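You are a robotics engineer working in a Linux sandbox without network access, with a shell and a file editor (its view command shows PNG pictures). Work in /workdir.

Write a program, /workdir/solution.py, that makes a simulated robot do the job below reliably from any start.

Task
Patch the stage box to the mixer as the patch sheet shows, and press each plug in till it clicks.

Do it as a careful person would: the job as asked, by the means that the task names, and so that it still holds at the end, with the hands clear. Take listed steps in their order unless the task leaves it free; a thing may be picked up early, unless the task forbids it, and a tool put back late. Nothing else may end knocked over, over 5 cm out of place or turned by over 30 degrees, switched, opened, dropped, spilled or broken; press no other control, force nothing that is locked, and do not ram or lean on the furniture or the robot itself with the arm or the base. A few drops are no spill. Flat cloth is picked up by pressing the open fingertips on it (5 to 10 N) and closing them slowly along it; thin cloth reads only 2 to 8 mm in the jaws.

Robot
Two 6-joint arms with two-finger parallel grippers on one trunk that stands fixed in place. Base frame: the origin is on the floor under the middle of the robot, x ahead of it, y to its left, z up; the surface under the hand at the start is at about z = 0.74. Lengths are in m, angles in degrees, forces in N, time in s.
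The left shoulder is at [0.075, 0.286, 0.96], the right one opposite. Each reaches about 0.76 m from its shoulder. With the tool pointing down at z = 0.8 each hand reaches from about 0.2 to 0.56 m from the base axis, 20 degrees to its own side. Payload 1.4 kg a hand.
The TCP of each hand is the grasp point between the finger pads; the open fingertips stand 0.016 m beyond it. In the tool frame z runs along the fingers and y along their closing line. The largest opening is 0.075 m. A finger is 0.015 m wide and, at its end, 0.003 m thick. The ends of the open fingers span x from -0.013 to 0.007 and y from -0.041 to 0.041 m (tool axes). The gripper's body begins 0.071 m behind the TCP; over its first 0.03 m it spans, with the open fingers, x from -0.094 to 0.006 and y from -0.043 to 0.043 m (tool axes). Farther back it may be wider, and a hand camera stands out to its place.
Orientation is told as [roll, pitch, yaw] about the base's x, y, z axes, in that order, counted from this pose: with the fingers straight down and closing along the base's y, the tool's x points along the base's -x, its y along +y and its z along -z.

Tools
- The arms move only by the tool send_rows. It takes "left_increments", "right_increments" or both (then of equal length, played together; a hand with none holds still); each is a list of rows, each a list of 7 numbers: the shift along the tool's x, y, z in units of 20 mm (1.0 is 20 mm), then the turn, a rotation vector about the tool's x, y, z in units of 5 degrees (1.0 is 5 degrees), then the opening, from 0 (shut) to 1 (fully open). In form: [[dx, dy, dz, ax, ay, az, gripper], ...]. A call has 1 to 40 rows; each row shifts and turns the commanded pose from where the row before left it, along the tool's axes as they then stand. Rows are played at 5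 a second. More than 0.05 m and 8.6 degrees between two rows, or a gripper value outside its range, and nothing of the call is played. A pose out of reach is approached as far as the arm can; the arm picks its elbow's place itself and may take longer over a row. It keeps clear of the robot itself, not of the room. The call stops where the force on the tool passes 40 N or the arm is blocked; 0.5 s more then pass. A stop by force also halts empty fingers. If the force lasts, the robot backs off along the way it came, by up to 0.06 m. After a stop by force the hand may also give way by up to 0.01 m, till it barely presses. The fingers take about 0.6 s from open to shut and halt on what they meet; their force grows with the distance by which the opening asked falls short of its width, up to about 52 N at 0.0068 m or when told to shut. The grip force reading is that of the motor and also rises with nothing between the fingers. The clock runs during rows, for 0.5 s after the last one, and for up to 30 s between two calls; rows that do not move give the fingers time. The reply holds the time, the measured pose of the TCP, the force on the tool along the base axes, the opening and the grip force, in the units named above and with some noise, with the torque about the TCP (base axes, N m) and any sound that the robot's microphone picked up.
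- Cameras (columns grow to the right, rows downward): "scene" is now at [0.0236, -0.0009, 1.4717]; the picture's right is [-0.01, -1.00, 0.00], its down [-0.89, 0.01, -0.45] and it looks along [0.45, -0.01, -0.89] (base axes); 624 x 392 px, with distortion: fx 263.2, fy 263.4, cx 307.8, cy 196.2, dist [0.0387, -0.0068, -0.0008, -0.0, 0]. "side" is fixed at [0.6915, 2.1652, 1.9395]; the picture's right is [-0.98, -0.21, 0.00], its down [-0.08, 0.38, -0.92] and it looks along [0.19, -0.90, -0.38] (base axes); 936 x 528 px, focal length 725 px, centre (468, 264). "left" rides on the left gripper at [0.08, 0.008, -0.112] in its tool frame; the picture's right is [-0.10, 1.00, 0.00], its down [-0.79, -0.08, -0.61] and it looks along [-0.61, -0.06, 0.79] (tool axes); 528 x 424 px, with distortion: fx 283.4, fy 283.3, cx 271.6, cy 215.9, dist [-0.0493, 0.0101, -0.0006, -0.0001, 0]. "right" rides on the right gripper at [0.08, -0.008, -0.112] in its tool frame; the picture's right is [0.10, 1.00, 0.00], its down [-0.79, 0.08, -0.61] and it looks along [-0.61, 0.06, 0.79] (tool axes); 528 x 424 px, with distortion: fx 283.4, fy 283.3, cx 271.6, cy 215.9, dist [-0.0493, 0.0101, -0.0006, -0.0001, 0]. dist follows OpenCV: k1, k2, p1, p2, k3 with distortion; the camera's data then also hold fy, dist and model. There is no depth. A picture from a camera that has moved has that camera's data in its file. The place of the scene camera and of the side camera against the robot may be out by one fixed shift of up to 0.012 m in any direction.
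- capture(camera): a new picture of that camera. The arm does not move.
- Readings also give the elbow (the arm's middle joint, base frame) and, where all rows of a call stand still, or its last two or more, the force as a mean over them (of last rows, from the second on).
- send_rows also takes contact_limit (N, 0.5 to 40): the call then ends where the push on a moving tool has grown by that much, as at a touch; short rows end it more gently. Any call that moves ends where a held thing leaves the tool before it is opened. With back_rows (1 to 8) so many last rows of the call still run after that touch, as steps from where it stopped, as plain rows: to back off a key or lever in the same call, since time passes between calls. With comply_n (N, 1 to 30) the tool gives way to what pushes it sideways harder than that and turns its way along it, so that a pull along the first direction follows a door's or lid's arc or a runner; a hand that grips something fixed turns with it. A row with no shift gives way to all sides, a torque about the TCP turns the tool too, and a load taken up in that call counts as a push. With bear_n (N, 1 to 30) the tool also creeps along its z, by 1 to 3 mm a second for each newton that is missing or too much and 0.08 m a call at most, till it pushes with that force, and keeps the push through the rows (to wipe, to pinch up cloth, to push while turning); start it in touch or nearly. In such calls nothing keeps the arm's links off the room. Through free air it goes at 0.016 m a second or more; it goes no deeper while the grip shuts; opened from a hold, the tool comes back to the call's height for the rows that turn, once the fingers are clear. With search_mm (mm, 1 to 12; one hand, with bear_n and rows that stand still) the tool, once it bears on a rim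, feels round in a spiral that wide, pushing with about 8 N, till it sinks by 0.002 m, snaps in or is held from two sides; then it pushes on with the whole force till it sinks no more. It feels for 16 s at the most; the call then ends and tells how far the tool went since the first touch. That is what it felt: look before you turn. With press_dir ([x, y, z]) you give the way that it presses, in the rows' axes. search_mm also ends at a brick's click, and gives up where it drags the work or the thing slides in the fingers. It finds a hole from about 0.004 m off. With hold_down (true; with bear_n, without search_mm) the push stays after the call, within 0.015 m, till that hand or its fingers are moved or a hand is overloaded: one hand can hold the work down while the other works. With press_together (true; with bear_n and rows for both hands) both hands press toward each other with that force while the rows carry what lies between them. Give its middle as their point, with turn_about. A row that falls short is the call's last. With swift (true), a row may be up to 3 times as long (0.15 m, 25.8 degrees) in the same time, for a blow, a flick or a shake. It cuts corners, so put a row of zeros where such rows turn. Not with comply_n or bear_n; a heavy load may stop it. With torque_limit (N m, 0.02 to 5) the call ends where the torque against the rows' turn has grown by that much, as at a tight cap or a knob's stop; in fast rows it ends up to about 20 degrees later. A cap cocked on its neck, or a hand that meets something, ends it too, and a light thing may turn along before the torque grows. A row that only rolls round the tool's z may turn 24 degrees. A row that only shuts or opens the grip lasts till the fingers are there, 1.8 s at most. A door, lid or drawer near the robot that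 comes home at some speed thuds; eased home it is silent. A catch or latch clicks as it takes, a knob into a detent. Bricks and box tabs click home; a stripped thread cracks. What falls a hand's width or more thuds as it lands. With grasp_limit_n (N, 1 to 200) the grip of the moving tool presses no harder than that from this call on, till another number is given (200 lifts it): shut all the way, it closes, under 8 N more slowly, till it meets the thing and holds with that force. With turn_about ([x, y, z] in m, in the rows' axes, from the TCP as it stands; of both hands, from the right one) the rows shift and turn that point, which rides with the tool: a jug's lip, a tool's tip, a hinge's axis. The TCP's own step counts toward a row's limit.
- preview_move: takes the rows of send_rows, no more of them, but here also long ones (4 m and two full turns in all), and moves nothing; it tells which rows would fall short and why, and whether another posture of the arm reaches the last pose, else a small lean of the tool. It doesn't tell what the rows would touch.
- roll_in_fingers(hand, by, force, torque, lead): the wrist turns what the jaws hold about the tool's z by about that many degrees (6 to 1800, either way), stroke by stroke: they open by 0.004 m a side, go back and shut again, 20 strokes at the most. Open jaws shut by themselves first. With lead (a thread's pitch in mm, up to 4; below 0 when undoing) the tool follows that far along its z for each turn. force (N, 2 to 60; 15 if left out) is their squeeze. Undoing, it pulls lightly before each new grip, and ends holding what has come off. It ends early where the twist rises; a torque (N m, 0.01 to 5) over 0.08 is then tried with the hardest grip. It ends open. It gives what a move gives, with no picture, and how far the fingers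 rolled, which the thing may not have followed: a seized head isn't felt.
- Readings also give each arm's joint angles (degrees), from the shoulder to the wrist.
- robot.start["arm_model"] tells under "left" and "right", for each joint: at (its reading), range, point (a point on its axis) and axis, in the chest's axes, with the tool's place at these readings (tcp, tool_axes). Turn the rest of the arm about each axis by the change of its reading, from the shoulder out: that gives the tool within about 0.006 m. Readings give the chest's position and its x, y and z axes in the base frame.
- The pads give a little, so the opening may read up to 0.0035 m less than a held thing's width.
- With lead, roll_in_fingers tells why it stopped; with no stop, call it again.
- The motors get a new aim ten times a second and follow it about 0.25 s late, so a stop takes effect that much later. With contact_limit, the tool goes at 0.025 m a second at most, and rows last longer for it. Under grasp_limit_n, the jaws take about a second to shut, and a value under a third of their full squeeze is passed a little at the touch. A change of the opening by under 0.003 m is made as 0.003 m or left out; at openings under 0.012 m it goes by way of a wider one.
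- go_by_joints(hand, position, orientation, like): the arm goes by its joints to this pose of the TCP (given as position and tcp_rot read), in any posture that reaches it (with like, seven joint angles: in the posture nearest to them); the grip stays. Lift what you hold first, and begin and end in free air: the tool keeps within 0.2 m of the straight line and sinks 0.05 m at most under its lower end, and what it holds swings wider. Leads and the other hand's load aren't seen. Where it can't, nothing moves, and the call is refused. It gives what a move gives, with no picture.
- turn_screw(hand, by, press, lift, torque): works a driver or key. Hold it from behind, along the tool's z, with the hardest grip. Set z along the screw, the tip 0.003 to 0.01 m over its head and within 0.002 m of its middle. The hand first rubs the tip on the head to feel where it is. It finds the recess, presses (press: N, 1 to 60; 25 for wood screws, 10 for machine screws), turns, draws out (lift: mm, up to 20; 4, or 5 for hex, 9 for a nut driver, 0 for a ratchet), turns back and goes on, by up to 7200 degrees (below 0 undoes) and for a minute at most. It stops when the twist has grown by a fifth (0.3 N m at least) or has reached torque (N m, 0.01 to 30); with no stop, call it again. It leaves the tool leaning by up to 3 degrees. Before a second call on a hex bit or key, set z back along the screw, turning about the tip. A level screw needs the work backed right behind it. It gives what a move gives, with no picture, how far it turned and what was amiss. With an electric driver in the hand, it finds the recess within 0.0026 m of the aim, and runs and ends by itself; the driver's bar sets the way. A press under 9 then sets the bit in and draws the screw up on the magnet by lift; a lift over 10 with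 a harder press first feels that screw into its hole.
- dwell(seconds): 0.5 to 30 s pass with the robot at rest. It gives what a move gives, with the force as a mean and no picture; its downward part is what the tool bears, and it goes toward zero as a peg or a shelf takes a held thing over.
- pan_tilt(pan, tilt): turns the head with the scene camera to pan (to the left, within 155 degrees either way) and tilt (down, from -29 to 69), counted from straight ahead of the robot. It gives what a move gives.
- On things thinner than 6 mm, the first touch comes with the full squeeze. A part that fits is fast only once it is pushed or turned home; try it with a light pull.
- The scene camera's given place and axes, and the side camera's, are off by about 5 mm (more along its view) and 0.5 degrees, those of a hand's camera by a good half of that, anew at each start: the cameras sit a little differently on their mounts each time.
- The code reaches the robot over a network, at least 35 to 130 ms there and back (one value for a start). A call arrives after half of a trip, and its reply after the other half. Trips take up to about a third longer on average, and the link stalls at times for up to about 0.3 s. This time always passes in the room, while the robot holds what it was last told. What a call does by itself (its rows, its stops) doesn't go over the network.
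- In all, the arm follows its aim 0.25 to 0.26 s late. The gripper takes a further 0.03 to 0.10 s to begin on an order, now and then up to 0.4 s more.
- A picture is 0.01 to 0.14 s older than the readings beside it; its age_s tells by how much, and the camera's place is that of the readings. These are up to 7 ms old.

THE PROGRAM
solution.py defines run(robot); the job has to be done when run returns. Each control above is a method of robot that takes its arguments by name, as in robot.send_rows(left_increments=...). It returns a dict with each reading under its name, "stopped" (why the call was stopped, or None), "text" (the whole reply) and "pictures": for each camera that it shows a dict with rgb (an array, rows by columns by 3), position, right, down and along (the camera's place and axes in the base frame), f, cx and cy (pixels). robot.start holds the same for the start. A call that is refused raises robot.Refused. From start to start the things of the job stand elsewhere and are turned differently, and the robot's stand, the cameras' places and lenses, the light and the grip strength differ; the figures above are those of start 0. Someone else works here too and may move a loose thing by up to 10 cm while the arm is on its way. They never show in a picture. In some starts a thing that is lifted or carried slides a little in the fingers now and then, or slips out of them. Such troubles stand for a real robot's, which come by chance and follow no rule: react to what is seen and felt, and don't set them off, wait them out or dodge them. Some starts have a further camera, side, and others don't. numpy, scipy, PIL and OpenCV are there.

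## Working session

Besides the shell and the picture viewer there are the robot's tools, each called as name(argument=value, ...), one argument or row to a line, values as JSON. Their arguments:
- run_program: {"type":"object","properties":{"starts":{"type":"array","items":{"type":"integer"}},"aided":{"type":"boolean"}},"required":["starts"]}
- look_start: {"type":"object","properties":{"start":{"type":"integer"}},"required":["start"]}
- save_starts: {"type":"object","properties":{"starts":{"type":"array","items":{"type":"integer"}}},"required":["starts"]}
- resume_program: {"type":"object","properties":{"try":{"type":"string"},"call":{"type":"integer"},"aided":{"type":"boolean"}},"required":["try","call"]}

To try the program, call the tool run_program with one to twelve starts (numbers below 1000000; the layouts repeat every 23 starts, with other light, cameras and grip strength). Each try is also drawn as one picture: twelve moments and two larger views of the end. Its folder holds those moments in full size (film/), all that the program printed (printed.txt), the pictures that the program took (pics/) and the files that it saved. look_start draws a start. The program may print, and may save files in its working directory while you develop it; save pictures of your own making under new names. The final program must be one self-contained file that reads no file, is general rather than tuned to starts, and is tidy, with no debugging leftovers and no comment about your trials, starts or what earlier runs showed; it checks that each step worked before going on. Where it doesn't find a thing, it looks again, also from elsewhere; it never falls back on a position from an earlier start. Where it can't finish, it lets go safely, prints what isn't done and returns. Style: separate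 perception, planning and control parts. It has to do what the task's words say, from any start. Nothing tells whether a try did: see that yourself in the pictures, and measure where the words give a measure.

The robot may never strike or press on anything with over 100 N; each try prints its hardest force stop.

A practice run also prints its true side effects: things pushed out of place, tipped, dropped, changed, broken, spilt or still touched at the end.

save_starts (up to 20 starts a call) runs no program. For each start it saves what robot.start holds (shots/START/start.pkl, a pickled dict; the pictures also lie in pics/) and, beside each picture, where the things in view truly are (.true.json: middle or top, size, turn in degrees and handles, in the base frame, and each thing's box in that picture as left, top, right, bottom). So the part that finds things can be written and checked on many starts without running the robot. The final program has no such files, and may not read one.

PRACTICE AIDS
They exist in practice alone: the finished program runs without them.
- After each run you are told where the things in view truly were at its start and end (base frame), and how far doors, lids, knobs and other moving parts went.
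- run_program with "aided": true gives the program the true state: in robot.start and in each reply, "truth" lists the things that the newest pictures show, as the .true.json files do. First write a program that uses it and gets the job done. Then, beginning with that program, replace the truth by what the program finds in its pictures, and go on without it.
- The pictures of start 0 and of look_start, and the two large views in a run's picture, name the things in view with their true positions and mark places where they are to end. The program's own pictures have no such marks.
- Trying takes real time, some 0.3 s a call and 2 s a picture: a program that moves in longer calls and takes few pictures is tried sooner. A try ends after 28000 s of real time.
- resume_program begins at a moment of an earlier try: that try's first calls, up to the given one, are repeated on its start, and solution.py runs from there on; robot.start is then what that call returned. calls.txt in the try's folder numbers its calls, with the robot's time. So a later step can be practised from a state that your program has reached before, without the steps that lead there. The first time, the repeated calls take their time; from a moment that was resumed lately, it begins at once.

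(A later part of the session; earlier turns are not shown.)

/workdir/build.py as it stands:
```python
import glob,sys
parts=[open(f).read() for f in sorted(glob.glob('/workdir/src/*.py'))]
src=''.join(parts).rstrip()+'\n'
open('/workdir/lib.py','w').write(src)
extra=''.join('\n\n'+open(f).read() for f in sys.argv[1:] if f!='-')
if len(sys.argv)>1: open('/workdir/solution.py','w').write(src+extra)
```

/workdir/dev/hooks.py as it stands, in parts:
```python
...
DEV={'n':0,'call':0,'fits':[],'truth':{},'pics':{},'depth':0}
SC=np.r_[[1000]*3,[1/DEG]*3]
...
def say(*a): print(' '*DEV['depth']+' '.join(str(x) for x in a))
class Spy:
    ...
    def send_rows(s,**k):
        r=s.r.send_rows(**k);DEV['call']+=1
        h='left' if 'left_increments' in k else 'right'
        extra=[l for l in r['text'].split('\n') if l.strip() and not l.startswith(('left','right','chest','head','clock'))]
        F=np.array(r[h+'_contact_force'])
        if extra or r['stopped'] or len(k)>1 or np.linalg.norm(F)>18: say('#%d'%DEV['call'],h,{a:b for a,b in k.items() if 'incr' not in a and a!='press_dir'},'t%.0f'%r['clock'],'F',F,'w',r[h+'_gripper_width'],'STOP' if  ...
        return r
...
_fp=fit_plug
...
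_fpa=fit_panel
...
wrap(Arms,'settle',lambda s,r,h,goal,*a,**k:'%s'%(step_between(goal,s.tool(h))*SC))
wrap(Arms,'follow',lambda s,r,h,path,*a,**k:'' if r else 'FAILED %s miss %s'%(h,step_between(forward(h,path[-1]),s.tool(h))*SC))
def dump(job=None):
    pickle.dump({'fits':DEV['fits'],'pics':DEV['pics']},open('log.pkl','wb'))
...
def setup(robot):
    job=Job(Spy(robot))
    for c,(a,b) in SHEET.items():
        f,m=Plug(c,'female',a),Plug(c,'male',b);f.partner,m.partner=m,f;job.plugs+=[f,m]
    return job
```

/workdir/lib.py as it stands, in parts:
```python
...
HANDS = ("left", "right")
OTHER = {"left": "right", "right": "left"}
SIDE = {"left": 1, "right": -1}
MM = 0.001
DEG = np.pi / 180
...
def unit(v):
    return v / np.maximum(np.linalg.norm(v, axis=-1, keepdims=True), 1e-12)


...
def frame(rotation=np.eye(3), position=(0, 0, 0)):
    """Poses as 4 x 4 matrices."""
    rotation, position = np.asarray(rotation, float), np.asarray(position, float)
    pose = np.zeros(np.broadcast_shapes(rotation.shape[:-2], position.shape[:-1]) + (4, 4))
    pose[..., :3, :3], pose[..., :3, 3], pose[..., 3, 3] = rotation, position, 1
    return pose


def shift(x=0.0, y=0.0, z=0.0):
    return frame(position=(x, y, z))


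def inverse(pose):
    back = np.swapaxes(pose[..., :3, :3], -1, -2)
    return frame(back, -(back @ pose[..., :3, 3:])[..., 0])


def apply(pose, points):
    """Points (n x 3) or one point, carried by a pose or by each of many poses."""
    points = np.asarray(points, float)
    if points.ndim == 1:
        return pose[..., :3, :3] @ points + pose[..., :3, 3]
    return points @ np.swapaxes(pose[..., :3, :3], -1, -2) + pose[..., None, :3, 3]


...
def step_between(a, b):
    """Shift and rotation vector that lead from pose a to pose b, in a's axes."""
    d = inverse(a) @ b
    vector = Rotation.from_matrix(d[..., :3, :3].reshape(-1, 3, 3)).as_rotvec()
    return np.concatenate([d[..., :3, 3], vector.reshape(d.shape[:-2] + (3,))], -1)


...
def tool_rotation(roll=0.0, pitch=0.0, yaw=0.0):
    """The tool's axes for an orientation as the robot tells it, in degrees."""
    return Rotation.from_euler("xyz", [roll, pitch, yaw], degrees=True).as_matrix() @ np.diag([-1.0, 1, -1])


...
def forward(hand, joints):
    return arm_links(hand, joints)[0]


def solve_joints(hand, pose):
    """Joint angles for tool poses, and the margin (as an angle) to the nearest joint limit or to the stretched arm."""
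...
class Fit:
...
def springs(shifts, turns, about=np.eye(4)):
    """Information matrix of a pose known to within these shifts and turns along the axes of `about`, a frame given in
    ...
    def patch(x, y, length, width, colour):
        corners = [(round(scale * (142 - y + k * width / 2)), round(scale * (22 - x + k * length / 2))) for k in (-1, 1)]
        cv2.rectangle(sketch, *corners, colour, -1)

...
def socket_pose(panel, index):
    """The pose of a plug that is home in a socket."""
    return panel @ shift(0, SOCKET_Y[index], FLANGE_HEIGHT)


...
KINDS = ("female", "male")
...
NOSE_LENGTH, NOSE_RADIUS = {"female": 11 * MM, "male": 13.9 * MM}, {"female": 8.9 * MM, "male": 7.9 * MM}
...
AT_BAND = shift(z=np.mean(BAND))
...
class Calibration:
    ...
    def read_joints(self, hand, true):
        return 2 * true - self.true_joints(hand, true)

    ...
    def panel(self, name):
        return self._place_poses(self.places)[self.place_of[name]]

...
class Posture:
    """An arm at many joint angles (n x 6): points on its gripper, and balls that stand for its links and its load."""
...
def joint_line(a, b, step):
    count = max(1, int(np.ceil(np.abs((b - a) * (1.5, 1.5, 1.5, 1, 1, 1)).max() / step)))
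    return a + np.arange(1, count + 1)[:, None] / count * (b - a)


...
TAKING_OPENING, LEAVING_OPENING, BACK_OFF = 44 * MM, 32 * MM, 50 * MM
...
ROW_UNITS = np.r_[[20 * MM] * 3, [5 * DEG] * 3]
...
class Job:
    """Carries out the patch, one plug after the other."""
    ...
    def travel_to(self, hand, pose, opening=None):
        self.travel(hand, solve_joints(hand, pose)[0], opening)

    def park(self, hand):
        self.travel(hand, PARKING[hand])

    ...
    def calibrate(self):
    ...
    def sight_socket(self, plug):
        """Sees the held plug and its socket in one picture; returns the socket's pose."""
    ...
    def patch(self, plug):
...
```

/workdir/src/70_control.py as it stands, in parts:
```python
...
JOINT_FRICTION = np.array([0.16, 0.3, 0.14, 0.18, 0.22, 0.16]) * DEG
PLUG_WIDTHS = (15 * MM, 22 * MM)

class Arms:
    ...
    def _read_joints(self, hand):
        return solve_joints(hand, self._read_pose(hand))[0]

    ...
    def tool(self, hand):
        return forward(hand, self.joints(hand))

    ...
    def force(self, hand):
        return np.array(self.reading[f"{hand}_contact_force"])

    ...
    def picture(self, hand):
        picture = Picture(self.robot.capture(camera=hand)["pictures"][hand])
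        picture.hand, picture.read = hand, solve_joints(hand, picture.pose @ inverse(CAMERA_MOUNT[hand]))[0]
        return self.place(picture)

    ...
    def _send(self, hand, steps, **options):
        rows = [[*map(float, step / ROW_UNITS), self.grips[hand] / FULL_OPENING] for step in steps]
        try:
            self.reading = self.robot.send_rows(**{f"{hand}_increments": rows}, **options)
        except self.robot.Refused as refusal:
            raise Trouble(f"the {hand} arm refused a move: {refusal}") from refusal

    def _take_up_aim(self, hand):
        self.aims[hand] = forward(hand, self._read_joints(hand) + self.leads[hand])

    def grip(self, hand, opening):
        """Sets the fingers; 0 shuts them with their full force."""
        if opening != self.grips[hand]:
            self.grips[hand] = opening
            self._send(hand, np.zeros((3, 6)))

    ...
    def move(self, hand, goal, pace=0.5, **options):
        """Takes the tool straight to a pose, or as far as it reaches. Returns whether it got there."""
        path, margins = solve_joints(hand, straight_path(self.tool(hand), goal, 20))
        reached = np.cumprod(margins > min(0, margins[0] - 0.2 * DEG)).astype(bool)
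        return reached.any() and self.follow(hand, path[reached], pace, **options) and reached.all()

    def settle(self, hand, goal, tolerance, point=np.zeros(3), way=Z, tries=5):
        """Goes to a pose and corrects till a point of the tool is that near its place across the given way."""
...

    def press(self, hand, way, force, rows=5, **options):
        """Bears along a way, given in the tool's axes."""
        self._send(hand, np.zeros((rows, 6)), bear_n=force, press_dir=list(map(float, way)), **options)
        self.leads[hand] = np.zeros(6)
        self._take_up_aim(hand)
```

View /workdir/v/a.png

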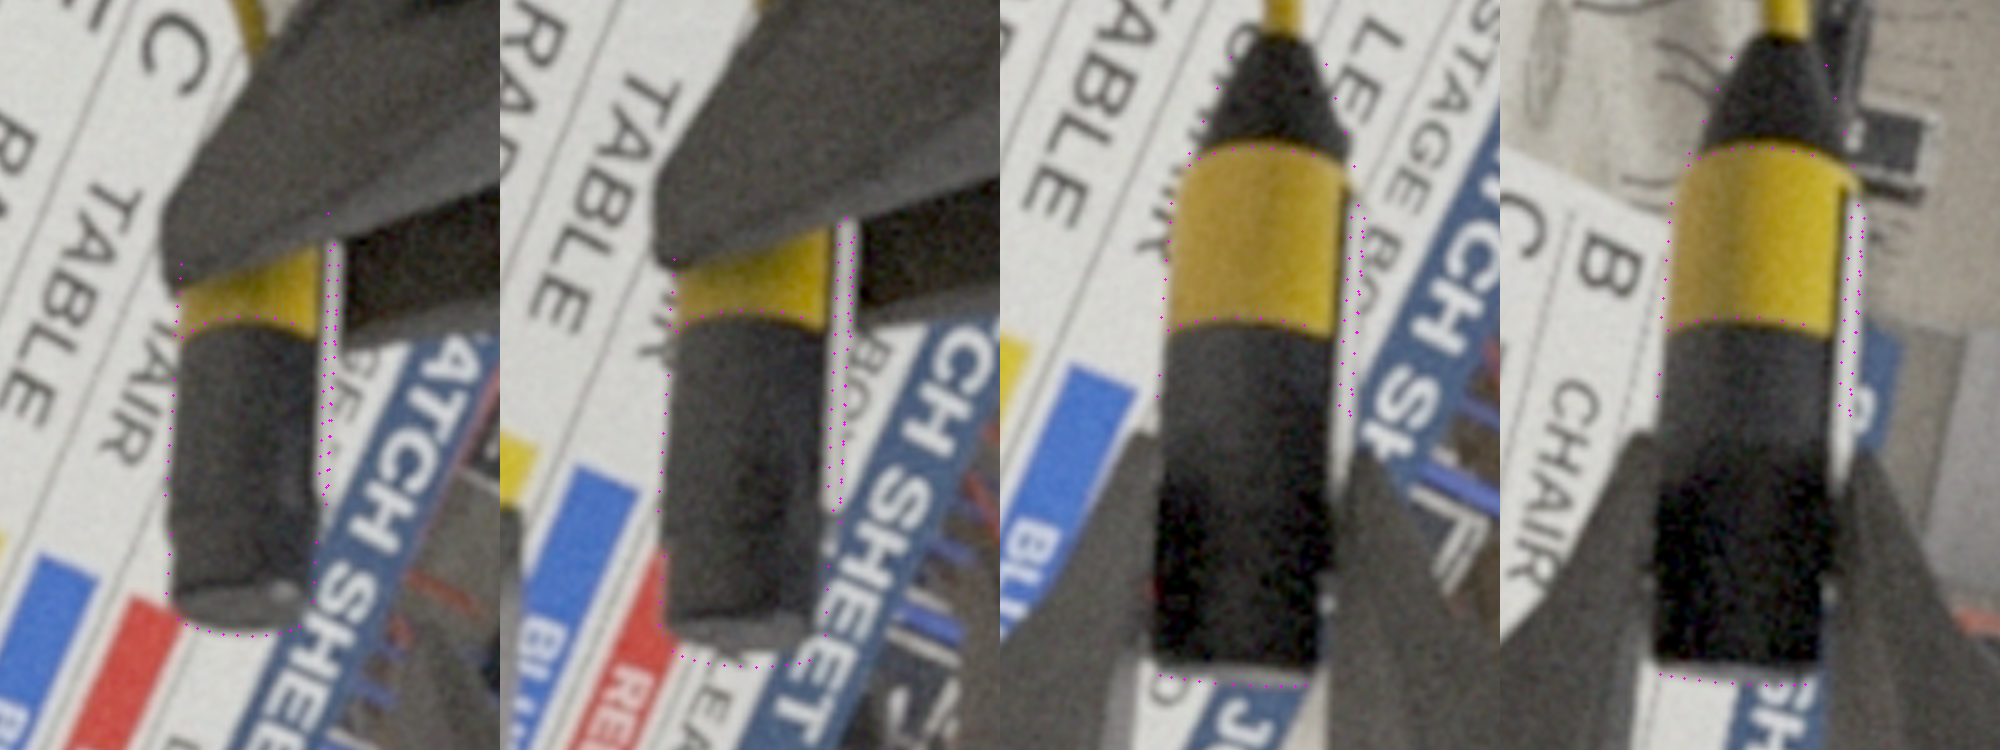

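```bash
cd /workdir; python3 - <<'EOF'
s=open('src/70_control.py').read()
i=s.index('    def press(')
s=s[:i]+'''    def push(self, hand, pose, point, force):
        """Aims the soft joints so that the tool, standing at a pose, pushes with a force through one of its points."""
        joints = self.calibration.read_joints(hand, solve_joints(hand, pose)[0])
        points = apply(forward(hand, joints + 1e-5 * np.eye(7, 6, -1)), point)
        loaded = joints + (points[1:] - points[0]) @ force / 1e-5 / JOINT_STIFFNESS
        aims = [self.aims[hand], *forward(hand, joint_line(solve_joints(hand, self.aims[hand])[0], loaded, 1.5 * DEG))]
        self._send(hand, step_between(np.array(aims), np.array(aims[1:] + aims[-1:])))
        self.aims[hand], self.leads[hand] = aims[-1], np.zeros(6)
        if self.reading["stopped"]:
            self._take_up_aim(hand)


'''
s=s.replace("PLUG_WIDTHS =","JOINT_STIFFNESS = np.array([80, 80, 80, 10, 10, 10])\nPLUG_WIDTHS =")
open('src/70_control.py','w').write(s)
EOF
cat > dev/x3.py <<'EOF'
def insert(self,plug):
    hand,nose,A=self.hand,NOSE_LENGTH[plug.kind],self.arms
    self.park(OTHER[hand])
    self.travel_to(hand, plug.socket(self.calibration) @ shift(z=nose + 0.02) @ self.held)
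    for height in (0.008, 0.004):
        socket = self.sight_socket(plug);back = inverse(self.held)
        A.settle(hand, socket @ shift(z=nose + height) @ self.held, 0.8 * MM, apply(back, -nose * Z), back[:3, 2], 8)
    socket=self.sight_socket(plug);held=self.held;back=inverse(held);tip=apply(back,-nose*Z)
    def where(): return '%s tilt %s'%(apply(inverse(socket)@A.tool(hand),tip)*1000,step_between(socket,A.tool(hand)@back)[3:]/DEG)
    def seen():
        p=A.picture(hand);f=_fpa(p,plug.panel,self.calibration.panel(plug.panel),0.004,1*DEG);so=socket_pose(f.pose,plug.index)
        g=_fp(p,plug.colour,plug.kind,p.tool@back,springs(2*MM,4*DEG,AT_BAND))
        DEV['fits']+=[('panel',p.n,p.pose,plug.panel,f.pose),('plug',p.n,p.pose,plug.colour,plug.kind,g.pose,g.with_stripe,p.tool@back,None)]
        return 'pic%d rigid %s seen %s %s'%(p.n,apply(inverse(so)@p.tool,tip)*1000,apply(inverse(so)@g.pose,-nose*Z)*1000,step_between(so,g.pose)[3:]/DEG)
    good=[]
    for dx,dy in [(4,0),(2.5,0),(1,0),(-1,0),(-2.5,0),(-4,0),(0,3),(0,1.5),(0,-1.5),(0,-3),(0,0)]:
        at=lambda h:socket@shift(dx*MM,dy*MM,nose+h*MM)@held
        A.settle(hand,at(4),0.7*MM,tip,back[:3,2],6)
        A.move(hand,at(0),0.1);a=where()
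        A.move(hand,at(-5),0.1)
        print('OFFSET',dx,dy,'at0',a,'| down',where(),seen(),'F',A.force(hand))
        if (dx,dy)!=(0,0): A.move(hand,at(6),0.3)
    for F in (0,3,6,9,12,15,18,21,24,27,30):
        h=apply(inverse(socket)@A.tool(hand),tip)[2]
        A.push(hand,socket@shift(z=nose+max(h-0.003,-nose))@held,tip,-F*Z)
        print('PUSH',F,where(),seen(),'F',A.force(hand),'dq',(A._read_joints(hand)-solve_joints(hand,A.aims[hand])[0])/DEG)
    A.push(hand,A.tool(hand),tip,0*Z);print('RELAX',where(),seen(),'F',A.force(hand))
    A.grip(hand,LEAVING_OPENING);print('OPEN',where(),seen())
    self.hand = self.held = None
    self.room.seated.append(plug)
    A.move(hand, A.tool(hand) @ shift(z=-BACK_OFF));A.picture(hand)
Job.insert=insert
def run(robot):
    job=setup(robot)
    try:
        job.calibrate()
        for kind in KINDS: job.patch([p for p in job.plugs if p.colour=='blue' and p.kind==kind][0])
    except Exception: print(traceback.format_exc())
    dump()
EOF
python3 build.py dev/hooks.py dev/x3.py
```

```text
(no output)
```

run_program(
  starts=[0],
  aided=true,
)

```text
start 0: the program ran to its end; ended at 79 s after 29 calls; force stops 0; side effects: none; picture: runs/013_start0/film.png
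truly, at the start (base frame, m): red lead middle [0.552, -0.407, 0.744]; red female plug middle [0.408, -0.423, 0.75], turned 101.0 degrees; red male plug middle [0.421, -0.471, 0.75], turned -52.0 degrees; blue lead middle [0.509, 0.07, 0.744]; blue female plug middle [0.367, 0.098, 0.75], turned -86.0 degrees; blue male plug middle [0.365, 0.048, 0.75], turned 72.0 degrees; yellow lead middle [0.391, 0.282, 0.745]; yellow female plug middle [0.259, 0.342, 0.75], turned -106.0 degrees; yellow male plug middle [0.246, 0.293, 0.75], turned -107.0 degrees; green lead middle [0.391, -0.358, 0.744]; green female plug middle [0.254, -0.309, 0.75], turned -94.0 degrees; green male plug middle [0.244, -0.358, 0.75], turned -83.0 degrees; orange lead middle [0.431, 0.263, 0.748]; orange female plug middle [0.288, 0.232, 0.75], turned 8.0 degrees; orange male plug middle [0.311, 0.185, 0.75], turned -71.0 degrees; six channel mixer middle [0.329, -0.131, 0.77], turned -87.0 degrees
truly, at the end (base frame, m): red lead middle [0.552, -0.407, 0.744]; red female plug middle [0.408, -0.423, 0.75], turned 101.0 degrees; red male plug middle [0.421, -0.471, 0.75], turned -52.0 degrees; blue lead middle [0.509, 0.07, 0.744]; blue female plug middle [0.367, 0.098, 0.75], turned -86.0 degrees; blue male plug middle [0.365, 0.048, 0.75], turned 72.0 degrees; yellow lead middle [0.391, 0.282, 0.745]; yellow female plug middle [0.259, 0.342, 0.75], turned -106.0 degrees; yellow male plug middle [0.246, 0.293, 0.75], turned -107.0 degrees; green lead middle [0.391, -0.358, 0.744]; green female plug middle [0.254, -0.309, 0.75], turned -94.0 degrees; green male plug middle [0.244, -0.358, 0.75], turned -83.0 degrees; orange lead middle [0.431, 0.263, 0.748]; orange female plug middle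 [0.288, 0.232, 0.75], turned 8.0 degrees; orange male plug middle [0.311, 0.185, 0.75], turned -71.0 degrees; six channel mixer middle [0.329, -0.131, 0.77], turned -87.0 degrees
> pick blue female plug call22 t51 cpu13
 > locate blue female plug call22 t51 cpu13
  scan pic11 of[276 229 753]e12 om[300 182 750]e11 bf[353  93 752]e15
  scan pic12 bf[354  93 751]e14 bm[352  44 751]e13
 picks ['1.3 left N6 b135 f1 o38', '1.3 left N6 b125 f1 o38']
 follow FAILED left miss [-16.3  -5.8  12.5  -2.1  -0.5  -0.1]
Traceback (most recent call last):
  File "solution.py", line 1773, in run
    for kind in KINDS: job.patch([p for p in job.plugs if p.colour=='blue' and p.kind==kind][0])
                       ~~~~~~~~~^^^^^^^^^^^^^^^^^^^^^^^^^^^^^^^^^^^^^^^^^^^^^^^^^^^^^^^^^^^^^^^^
  File "solution.py", line 1649, in patch
    self.pick(plug)
    ~~~~~~~~~^^^^^^
  File "solution.py", line 1684, in g
    try: r=f(self,*a,**k)
           ~^^^^^^^^^^^^^
  File "solution.py", line 1585, in pick
    self.travel_to(hand, plug.pose @ grasp @ shift(z=-BACK_OFF), opening)
    ~~~~~~~~~~~~~~^^^^^^^^^^^^^^^^^^^^^^^^^^^^^^^^^^^^^^^^^^^^^^^^^^^^^^^
  File "solution.py", line 1443, in travel_to
    self.travel(hand, solve_joints(hand, pose)[0], opening)
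    ~~~~~~~~~~~^^^^^^^^^^^^^^^^^^^^^^^^^^^^^^^^^^^^^^^^^^^^
  File "solution.py", line 1440, in travel
    self.arms.travel(hand, route, 0.7 if load else 1.0)
    ~~~~~~~~~~~~~~~~^^^^^^^^^^^^^^^^^^^^^^^^^^^^^^^^^^^
  File "solution.py", line 1339, in travel
    raise Trouble(f"the {hand} arm was held up on its way")
<run_path>.Trouble: the left arm was held up on its way
```

```bash
cd /workdir; python3 - <<'EOF'
s=open('dev/hooks.py').read()
s=s.replace("""        r=s.r.send_rows(**k);DEV['call']+=1
""","""        if DEV.get('preview') and len(list(k.values())[0])>4:
            t=s.r.preview_move(**{a:b for a,b in k.items() if 'incr' in a})['text'];DEV['call']+=1
            if 'short' in t or DEV['preview']==1: say('PREVIEW',t[:600]);DEV['preview']=2
        r=s.r.send_rows(**k);DEV['call']+=1
""")
s=s.replace("'FAILED %s miss %s'%(h,step_between(forward(h,path[-1]),s.tool(h))*SC)","'FAILED %s miss %s goal %s q %s now %s'%(h,step_between(forward(h,path[-1]),s.tool(h))*SC,forward(h,path[-1])[:3,3]*1000,s.calibration.read_joints(h,path[-1])/DEG,s._read_joints(h)/DEG)")
open('dev/hooks.py','w').write(s)
EOF
sed -i 's/^    job=setup(robot)$/    job=setup(robot);DEV["preview"]=1/' dev/x3.py; python3 build.py dev/hooks.py dev/x3.py
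```

```text
(no output)
```

run_program(
  starts=[0],
  aided=true,
)

```text
start 0: the program ran to its end; ended at 81 s after 45 calls; force stops 0; side effects: none; picture: runs/014_start0/film.png
truly, at the start (base frame, m): red lead middle [0.552, -0.407, 0.744]; red female plug middle [0.408, -0.423, 0.75], turned 101.0 degrees; red male plug middle [0.421, -0.471, 0.75], turned -52.0 degrees; blue lead middle [0.509, 0.07, 0.744]; blue female plug middle [0.367, 0.098, 0.75], turned -86.0 degrees; blue male plug middle [0.365, 0.048, 0.75], turned 72.0 degrees; yellow lead middle [0.391, 0.282, 0.745]; yellow female plug middle [0.259, 0.342, 0.75], turned -106.0 degrees; yellow male plug middle [0.246, 0.293, 0.75], turned -107.0 degrees; green lead middle [0.391, -0.358, 0.744]; green female plug middle [0.254, -0.309, 0.75], turned -94.0 degrees; green male plug middle [0.244, -0.358, 0.75], turned -83.0 degrees; orange lead middle [0.431, 0.263, 0.748]; orange female plug middle [0.288, 0.232, 0.75], turned 8.0 degrees; orange male plug middle [0.311, 0.185, 0.75], turned -71.0 degrees; six channel mixer middle [0.329, -0.131, 0.77], turned -87.0 degrees
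truly, at the end (base frame, m): red lead middle [0.552, -0.407, 0.744]; red female plug middle [0.408, -0.423, 0.75], turned 101.0 degrees; red male plug middle [0.421, -0.471, 0.75], turned -52.0 degrees; blue lead middle [0.509, 0.07, 0.744]; blue female plug middle [0.367, 0.098, 0.75], turned -86.0 degrees; blue male plug middle [0.365, 0.048, 0.75], turned 72.0 degrees; yellow lead middle [0.391, 0.282, 0.745]; yellow female plug middle [0.259, 0.342, 0.75], turned -106.0 degrees; yellow male plug middle [0.246, 0.293, 0.75], turned -107.0 degrees; green lead middle [0.391, -0.358, 0.744]; green female plug middle [0.254, -0.309, 0.75], turned -94.0 degrees; green male plug middle [0.244, -0.358, 0.75], turned -83.0 degrees; orange lead middle [0.431, 0.263, 0.748]; orange female plug middle [0.288, 0.232, 0.75], turned 8.0 degrees; orange male plug middle [0.311, 0.185, 0.75], turned -71.0 degrees; six channel mixer middle [0.329, -0.131, 0.77], turned -87.0 degrees
PREVIEW every row is in reach
> pick blue female plug call34 t52 cpu14
 > locate blue female plug call34 t52 cpu14
  scan pic11 of[277 229 752]e12 om[301 182 750]e10 bf[354  93 752]e14
  scan pic12 bf[354  93 751]e14 bm[352  43 751]e14
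 picks ['1.3 left N6 b135 f1 o38', '1.3 left N7 b125 f1 o38']
 PREVIEW left hand would fall short: row 19 (row 19: the arm would meet the robot's body; short by 0.02 m and 2.0 degrees; no clear posture reaches the last pose from here; it does with the tool turned by [-13.0, 22.0, -15.0] degrees about the base axes)
 follow FAILED left miss [-17.4  -6.4  12.1  -1.9  -0.7  -0. ] goal [297.7  94.6 796.7] q [ 53.4  12.  147.7 -13.4 124.5  38.5] now [ 51.9  15.  142.5 -11.3 125.6  37.4]
Traceback (most recent call last):
  File "solution.py", line 1776, in run
    for kind in KINDS: job.patch([p for p in job.plugs if p.colour=='blue' and p.kind==kind][0])
                       ~~~~~~~~~^^^^^^^^^^^^^^^^^^^^^^^^^^^^^^^^^^^^^^^^^^^^^^^^^^^^^^^^^^^^^^^^
  File "solution.py", line 1649, in patch
    self.pick(plug)
    ~~~~~~~~~^^^^^^
  File "solution.py", line 1687, in g
    try: r=f(self,*a,**k)
           ~^^^^^^^^^^^^^
  File "solution.py", line 1585, in pick
    self.travel_to(hand, plug.pose @ grasp @ shift(z=-BACK_OFF), opening)
    ~~~~~~~~~~~~~~^^^^^^^^^^^^^^^^^^^^^^^^^^^^^^^^^^^^^^^^^^^^^^^^^^^^^^^
  File "solution.py", line 1443, in travel_to
    self.travel(hand, solve_joints(hand, pose)[0], opening)
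    ~~~~~~~~~~~^^^^^^^^^^^^^^^^^^^^^^^^^^^^^^^^^^^^^^^^^^^^
  File "solution.py", line 1440, in travel
    self.arms.travel(hand, route, 0.7 if load else 1.0)
    ~~~~~~~~~~~~~~~~^^^^^^^^^^^^^^^^^^^^^^^^^^^^^^^^^^^
  File "solution.py", line 1339, in travel
    raise Trouble(f"the {hand} arm was held up on its way")
<run_path>.Trouble: the left arm was held up on its way
```

View /workdir/runs/013_start0/film.png

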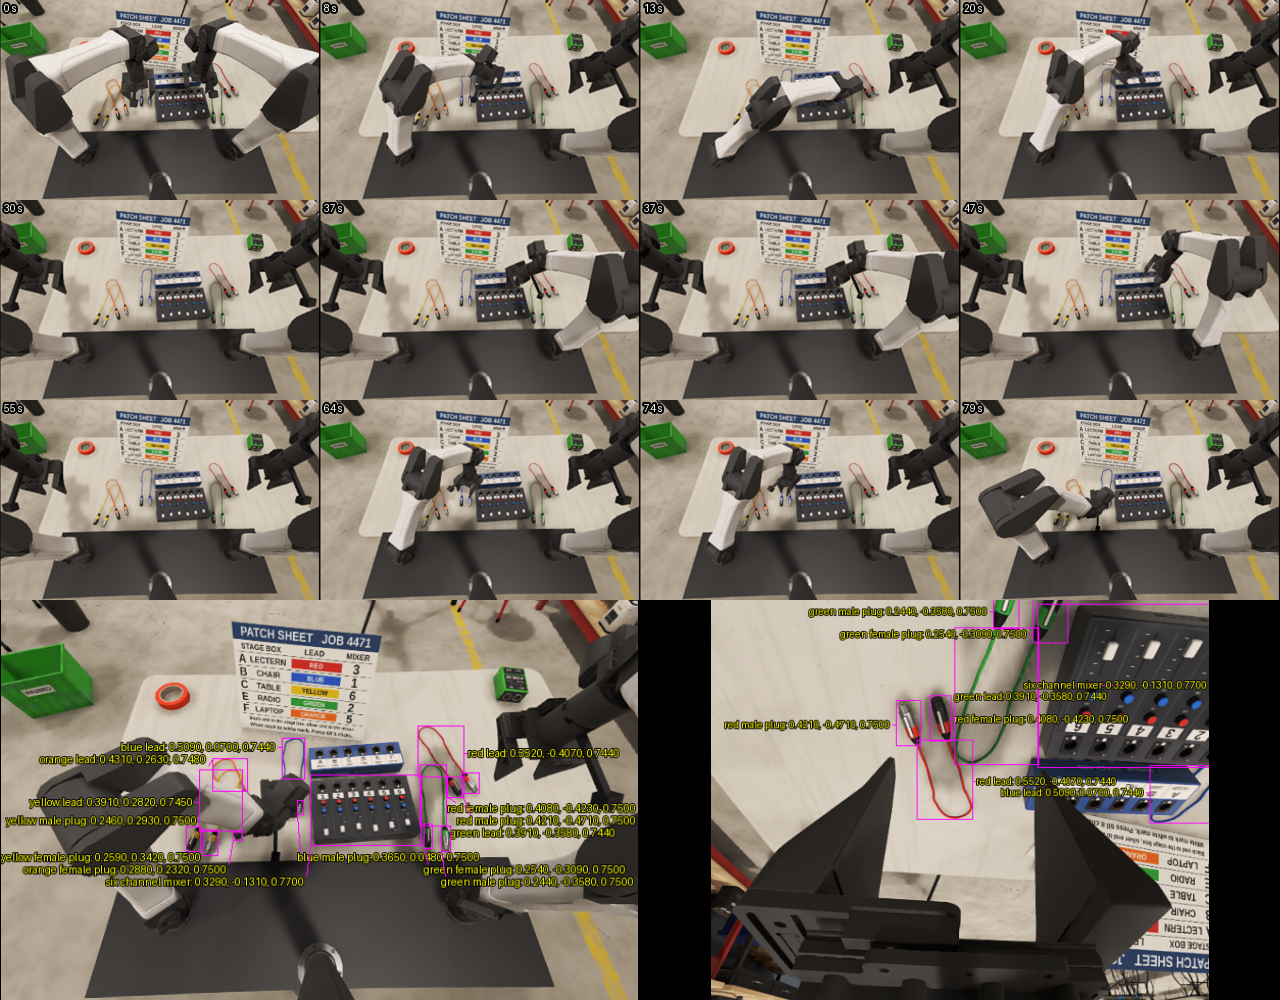

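```bash
cd /workdir; cat > dev/x4.py <<'EOF'
import re
def run(robot):
    job=setup(robot);A=job.arms;rng=np.random.default_rng(0);log=[]
    for h in HANDS: job.park(h)
    for h in HANDS:
        n=0
        while n<90:
            R=tool_rotation(rng.uniform(-50,50),rng.uniform(-80,40),rng.uniform(-80,80))
            p=np.array([0.42,rng.uniform(-0.15,0.5)*SIDE[h],rng.uniform(0.74,1.05)])
            d=unit(np.array([-1,0,rng.choice([0,0,-0.5])]))
            P=frame(R,p+np.arange(0,0.36,0.004)[:,None]*d);q,m=solve_joints(h,P)
            po=Posture(h,q,0.075);lo=np.minimum(po.points[...,0].min(1),(po.balls[...,0]-po.radii)[:,1:2].min(1))
            k=np.flatnonzero((lo<0.215)&(lo>0.06))[:38]
            if len(k)<25 or m[k[:25]].min()<3*DEG: continue
            P=P[k];P=np.concatenate([(shift(z=0.08,x=0.02)@P[0])[None],P])
            st=step_between(np.concatenate([A.aims[h][None],P[:-1]]),P)/ROW_UNITS
            t=robot.preview_move(**{h+'_increments':[list(map(float,s))+[1.0] for s in st]})['text']
            log.append((h,P,t));n+=1
            if n<6: print(t[:400])
    pickle.dump(log,open('prev.pkl','wb'))
EOF
python3 build.py dev/hooks.py dev/x4.py
```

```text
(no output)
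```

run_program(
  starts=[0],
  aided=true,
)

```text
start 0: the program ran to its end; ended at 14 s after 182 calls; force stops 0; side effects: none; picture: runs/015_start0/film.png
truly, at the start (base frame, m): red lead middle [0.552, -0.407, 0.744]; red female plug middle [0.408, -0.423, 0.75], turned 101.0 degrees; red male plug middle [0.421, -0.471, 0.75], turned -52.0 degrees; blue lead middle [0.509, 0.07, 0.744]; blue female plug middle [0.367, 0.098, 0.75], turned -86.0 degrees; blue male plug middle [0.365, 0.048, 0.75], turned 72.0 degrees; yellow lead middle [0.391, 0.282, 0.745]; yellow female plug middle [0.259, 0.342, 0.75], turned -106.0 degrees; yellow male plug middle [0.246, 0.293, 0.75], turned -107.0 degrees; green lead middle [0.391, -0.358, 0.744]; green female plug middle [0.254, -0.309, 0.75], turned -94.0 degrees; green male plug middle [0.244, -0.358, 0.75], turned -83.0 degrees; orange lead middle [0.431, 0.263, 0.748]; orange female plug middle [0.288, 0.232, 0.75], turned 8.0 degrees; orange male plug middle [0.311, 0.185, 0.75], turned -71.0 degrees; six channel mixer middle [0.329, -0.131, 0.77], turned -87.0 degrees
truly, at the end (base frame, m): red lead middle [0.552, -0.407, 0.744]; red female plug middle [0.408, -0.423, 0.75], turned 101.0 degrees; red male plug middle [0.421, -0.471, 0.75], turned -52.0 degrees; blue lead middle [0.509, 0.07, 0.744]; blue female plug middle [0.367, 0.098, 0.75], turned -86.0 degrees; blue male plug middle [0.365, 0.048, 0.75], turned 72.0 degrees; yellow lead middle [0.391, 0.282, 0.745]; yellow female plug middle [0.259, 0.342, 0.75], turned -106.0 degrees; yellow male plug middle [0.246, 0.293, 0.75], turned -107.0 degrees; green lead middle [0.391, -0.358, 0.744]; green female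 plug middle [0.254, -0.309, 0.75], turned -94.0 degrees; green male plug middle [0.244, -0.358, 0.75], turned -83.0 degrees; orange lead middle [0.431, 0.263, 0.748]; orange female plug middle [0.288, 0.232, 0.75], turned 8.0 degrees; orange male plug middle [0.311, 0.185, 0.75], turned -71.0 degrees; six channel mixer middle [0.329, -0.131, 0.77], turned -87.0 degrees
every row is in reach
left hand would fall short: row 1 (row 1: joint 4 at its end (1 is at the shoulder); short by 0.004 m and 1.0 degrees; no clear posture reaches the last pose from here; it does with the tool turned by [-15.0, -2.0, 2.0] degrees about the base axes)
left hand would fall short: row 1, 15, 16, 17, 18, 19, 20, 21, 22, 23, 24, 25, 26, 27, 28, 29, 30, 31, 32, 33, 34, 35, 36, 37, 38, 39 (row 1: joint 4 at its end (1 is at the shoulder); short by 0.058 m and 32.0 degrees; no clear posture reaches the last pose from here)
left hand would fall short: row 29, 30, 31, 32, 33, 34, 35, 36, 37, 38, 39 (row 29: the arm would meet the robot's body; short by 0.003 m and 0.0 degrees; no clear posture reaches the last pose from here; it does with the tool turned by [2.0, 15.0, 1.0] degrees about the base axes)
left hand would fall short: row 18, 19, 20, 21, 22, 23, 24, 25, 26, 27, 28, 29, 30, 31, 32, 33, 34, 35, 36, 37, 38, 39 (row 18: the arm would meet the robot's body; short by 0.004 m and 0.0 degrees; another posture of the arm reaches the last pose)
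right hand would fall short: row 15, 16, 17, 18, 19, 20, 21, 22, 23, 24, 25, 26, 27, 28, 29, 30, 31, 32, 33, 34, 35, 36, 37, 38, 39 (row 15: the arm would meet the robot's body; short by 0.004 m and 0.0 degrees; no clear posture reaches the last pose from here)
right hand would fall short: row 24, 25, 26, 27, 28, 29, 30, 31, 32, 33, 34, 35, 36, 37, 38, 39 (row 24: the arm would meet the robot's body; short by 0.007 m and 0.0 degrees; no clear posture reaches the last pose from here)
every row is in reach
right hand would fall short: row 38, 39 (row 38: the arm would meet the robot's body; short by 0.005 m and 0.0 degrees; no clear posture reaches the last pose from here; it does with the tool turned by [12.0, 7.0, 5.0] degrees about the base axes)
right hand would fall short: row 34, 35, 36, 37, 38, 39 (row 34: the arm would meet the robot's body; short by 0.005 m and 0.0 degrees; no clear posture reaches the last pose from here; it does with the tool turned by [-10.0, 8.0, -7.0] degrees about the base axes)
```

```bash
cd /workdir && ls -la . src dev && wc -l src/* dev/* && cat build.py
```

```text
.:
total 336
drwxr-xr-x  9 agent agent  4096 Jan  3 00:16 .
drwxr-xr-x 22 root  root   4096 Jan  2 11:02 ..
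-rw-r--r--  1 agent agent   298 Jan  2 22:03 build.py
drwxr-xr-x  2 agent agent  4096 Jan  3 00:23 dev
-rw-r--r--  1 agent agent  1568 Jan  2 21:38 kin.py
-rw-r--r--  1 agent agent 87367 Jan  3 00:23 lib.py
-rw-r--r--  1 agent agent   855 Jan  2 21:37 mont.py
drwxr-xr-x  2 agent agent  4096 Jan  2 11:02 pics
drwxr-xr-x 16 agent agent  4096 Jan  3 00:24 runs
drwxr-xr-x 28 agent agent  4096 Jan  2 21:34 shots
-rw-r--r--  1 agent agent  2312 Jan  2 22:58 show.py
-rw-r--r--  1 agent agent 93296 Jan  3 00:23 solution.py
drwxr-xr-x  2 agent agent  4096 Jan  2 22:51 src
drwxr-xr-x  3 agent agent  4096 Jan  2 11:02 start0
-rw-r--r--  1 agent agent   269 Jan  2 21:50 t1.py
-rw-r--r--  1 agent agent  4758 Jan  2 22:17 t10.py
-rw-r--r--  1 agent agent  1606 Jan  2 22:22 t11.py
-rw-r--r--  1 agent agent  2272 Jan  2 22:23 t12.py
-rw-r--r--  1 agent agent  1581 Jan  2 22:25 t13.py
-rw-r--r--  1 agent agent   984 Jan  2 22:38 t14.py
-rw-r--r--  1 agent agent   588 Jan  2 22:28 t15.py
-rw-r--r--  1 agent agent  3715 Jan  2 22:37 t16.py
-rw-r--r--  1 agent agent  1154 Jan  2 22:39 t17.py
-rw-r--r--  1 agent agent  2197 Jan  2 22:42 t18.py
-rw-r--r--  1 agent agent  1016 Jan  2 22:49 t19.py
-rw-r--r--  1 agent agent   439 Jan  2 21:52 t2.py
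-rw-r--r--  1 agent agent  1020 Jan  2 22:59 t20.py
-rw-r--r--  1 agent agent   758 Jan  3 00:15 t21.py
-rw-r--r--  1 agent agent   558 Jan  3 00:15 t22.py
-rw-r--r--  1 agent agent   847 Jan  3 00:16 t23.py
-rw-r--r--  1 agent agent  1271 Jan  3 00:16 t24.py
-rw-r--r--  1 agent agent   654 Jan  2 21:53 t3.py
-rw-r--r--  1 agent agent  3322 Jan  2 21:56 t4.py
-rw-r--r--  1 agent agent  2243 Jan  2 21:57 t5.py
-rw-r--r--  1 agent agent  1043 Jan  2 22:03 t6.py
-rw-r--r--  1 agent agent  1263 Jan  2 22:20 t7.py
-rw-r--r--  1 agent agent   359 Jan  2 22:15 t8.py
-rw-r--r--  1 agent agent  2869 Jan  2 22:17 t9.py
-rw-r--r--  1 agent agent   760 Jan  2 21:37 tab.py
drwxr-xr-x  2 agent agent  4096 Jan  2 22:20 v

dev:
total 1518452
drwxr-xr-x 2 agent agent      4096 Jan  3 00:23 .
drwxr-xr-x 9 agent agent      4096 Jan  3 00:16 ..
-rw-r--r-- 1 agent agent 181623093 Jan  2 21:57 ba.pkl
-rw-r--r-- 1 agent agent      2446 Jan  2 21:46 base0.py
-rw-r--r-- 1 agent agent       529 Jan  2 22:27 draw.py
-rw-r--r-- 1 agent agent      4829 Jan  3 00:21 hooks.py
-rw-r--r-- 1 agent agent      1313 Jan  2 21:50 ik.py
-rw-r--r-- 1 agent agent      5753 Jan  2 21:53 pan.py
-rw-r--r-- 1 agent agent  94049577 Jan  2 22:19 plugba.pkl
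-rw-r--r-- 1 agent agent 545389092 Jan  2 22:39 plugitems.pkl
-rw-r--r-- 1 agent agent 545392695 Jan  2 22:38 plugitems0.pkl
-rw-r--r-- 1 agent agent      1165 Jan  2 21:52 util.py
-rw-r--r-- 1 agent agent 188361888 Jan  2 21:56 views.pkl
-rw-r--r-- 1 agent agent       386 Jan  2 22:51 x1.py
-rw-r--r-- 1 agent agent      1668 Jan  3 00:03 x2.py
-rw-r--r-- 1 agent agent      2440 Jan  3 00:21 x3.py
-rw-r--r-- 1 agent agent      1096 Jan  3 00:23 x4.py
-rw-r--r-- 1 agent agent      1588 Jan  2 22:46 x_fric.py

src:
total 120
drwxr-xr-x 2 agent agent  4096 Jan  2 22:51 .
drwxr-xr-x 9 agent agent  4096 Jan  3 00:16 ..
-rw-r--r-- 1 agent agent   783 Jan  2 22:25 00_head.py
-rw-r--r-- 1 agent agent  5781 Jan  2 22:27 10_geometry.py
-rw-r--r-- 1 agent agent  2861 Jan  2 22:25 12_gripper.py
-rw-r--r-- 1 agent agent 13081 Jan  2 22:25 20_picture.py
-rw-r--r-- 1 agent agent  5516 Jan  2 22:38 30_panels.py
-rw-r--r-- 1 agent agent 12134 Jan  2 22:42 35_plugs.py
-rw-r--r-- 1 agent agent  4694 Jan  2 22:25 50_calibration.py
-rw-r--r-- 1 agent agent  9045 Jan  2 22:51 60_space.py
-rw-r--r-- 1 agent agent 12343 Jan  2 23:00 65_grasps.py
-rw-r--r-- 1 agent agent  6631 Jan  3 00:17 70_control.py
-rw-r--r-- 1 agent agent 14500 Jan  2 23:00 80_job.py
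        26 src/00_head.py
       137 src/10_geometry.py
        55 src/12_gripper.py
       241 src/20_picture.py
       115 src/30_panels.py
       206 src/35_plugs.py
        84 src/50_calibration.py
       169 src/60_space.py
       209 src/65_grasps.py
       125 src/70_control.py
       290 src/80_job.py
    592314 dev/ba.pkl
        45 dev/base0.py
         8 dev/draw.py
        80 dev/hooks.py
        27 dev/ik.py
        98 dev/pan.py
    251952 dev/plugba.pkl
   1138939 dev/plugitems.pkl
   1138946 dev/plugitems0.pkl
        20 dev/util.py
    543562 dev/views.pkl
         9 dev/x1.py
        26 dev/x2.py
        39 dev/x3.py
        20 dev/x4.py
        30 dev/x_fric.py
   3667772 total
import glob,sys
parts=[open(f).read() for f in sorted(glob.glob('/workdir/src/*.py'))]
src=''.join(parts).rstrip()+'\n'
open('/workdir/lib.py','w').write(src)
extra=''.join('\n\n'+open(f).read() for f in sys.argv[1:] if f!='-')
if len(sys.argv)>1: open('/workdir/solution.py','w').write(src+extra)
```

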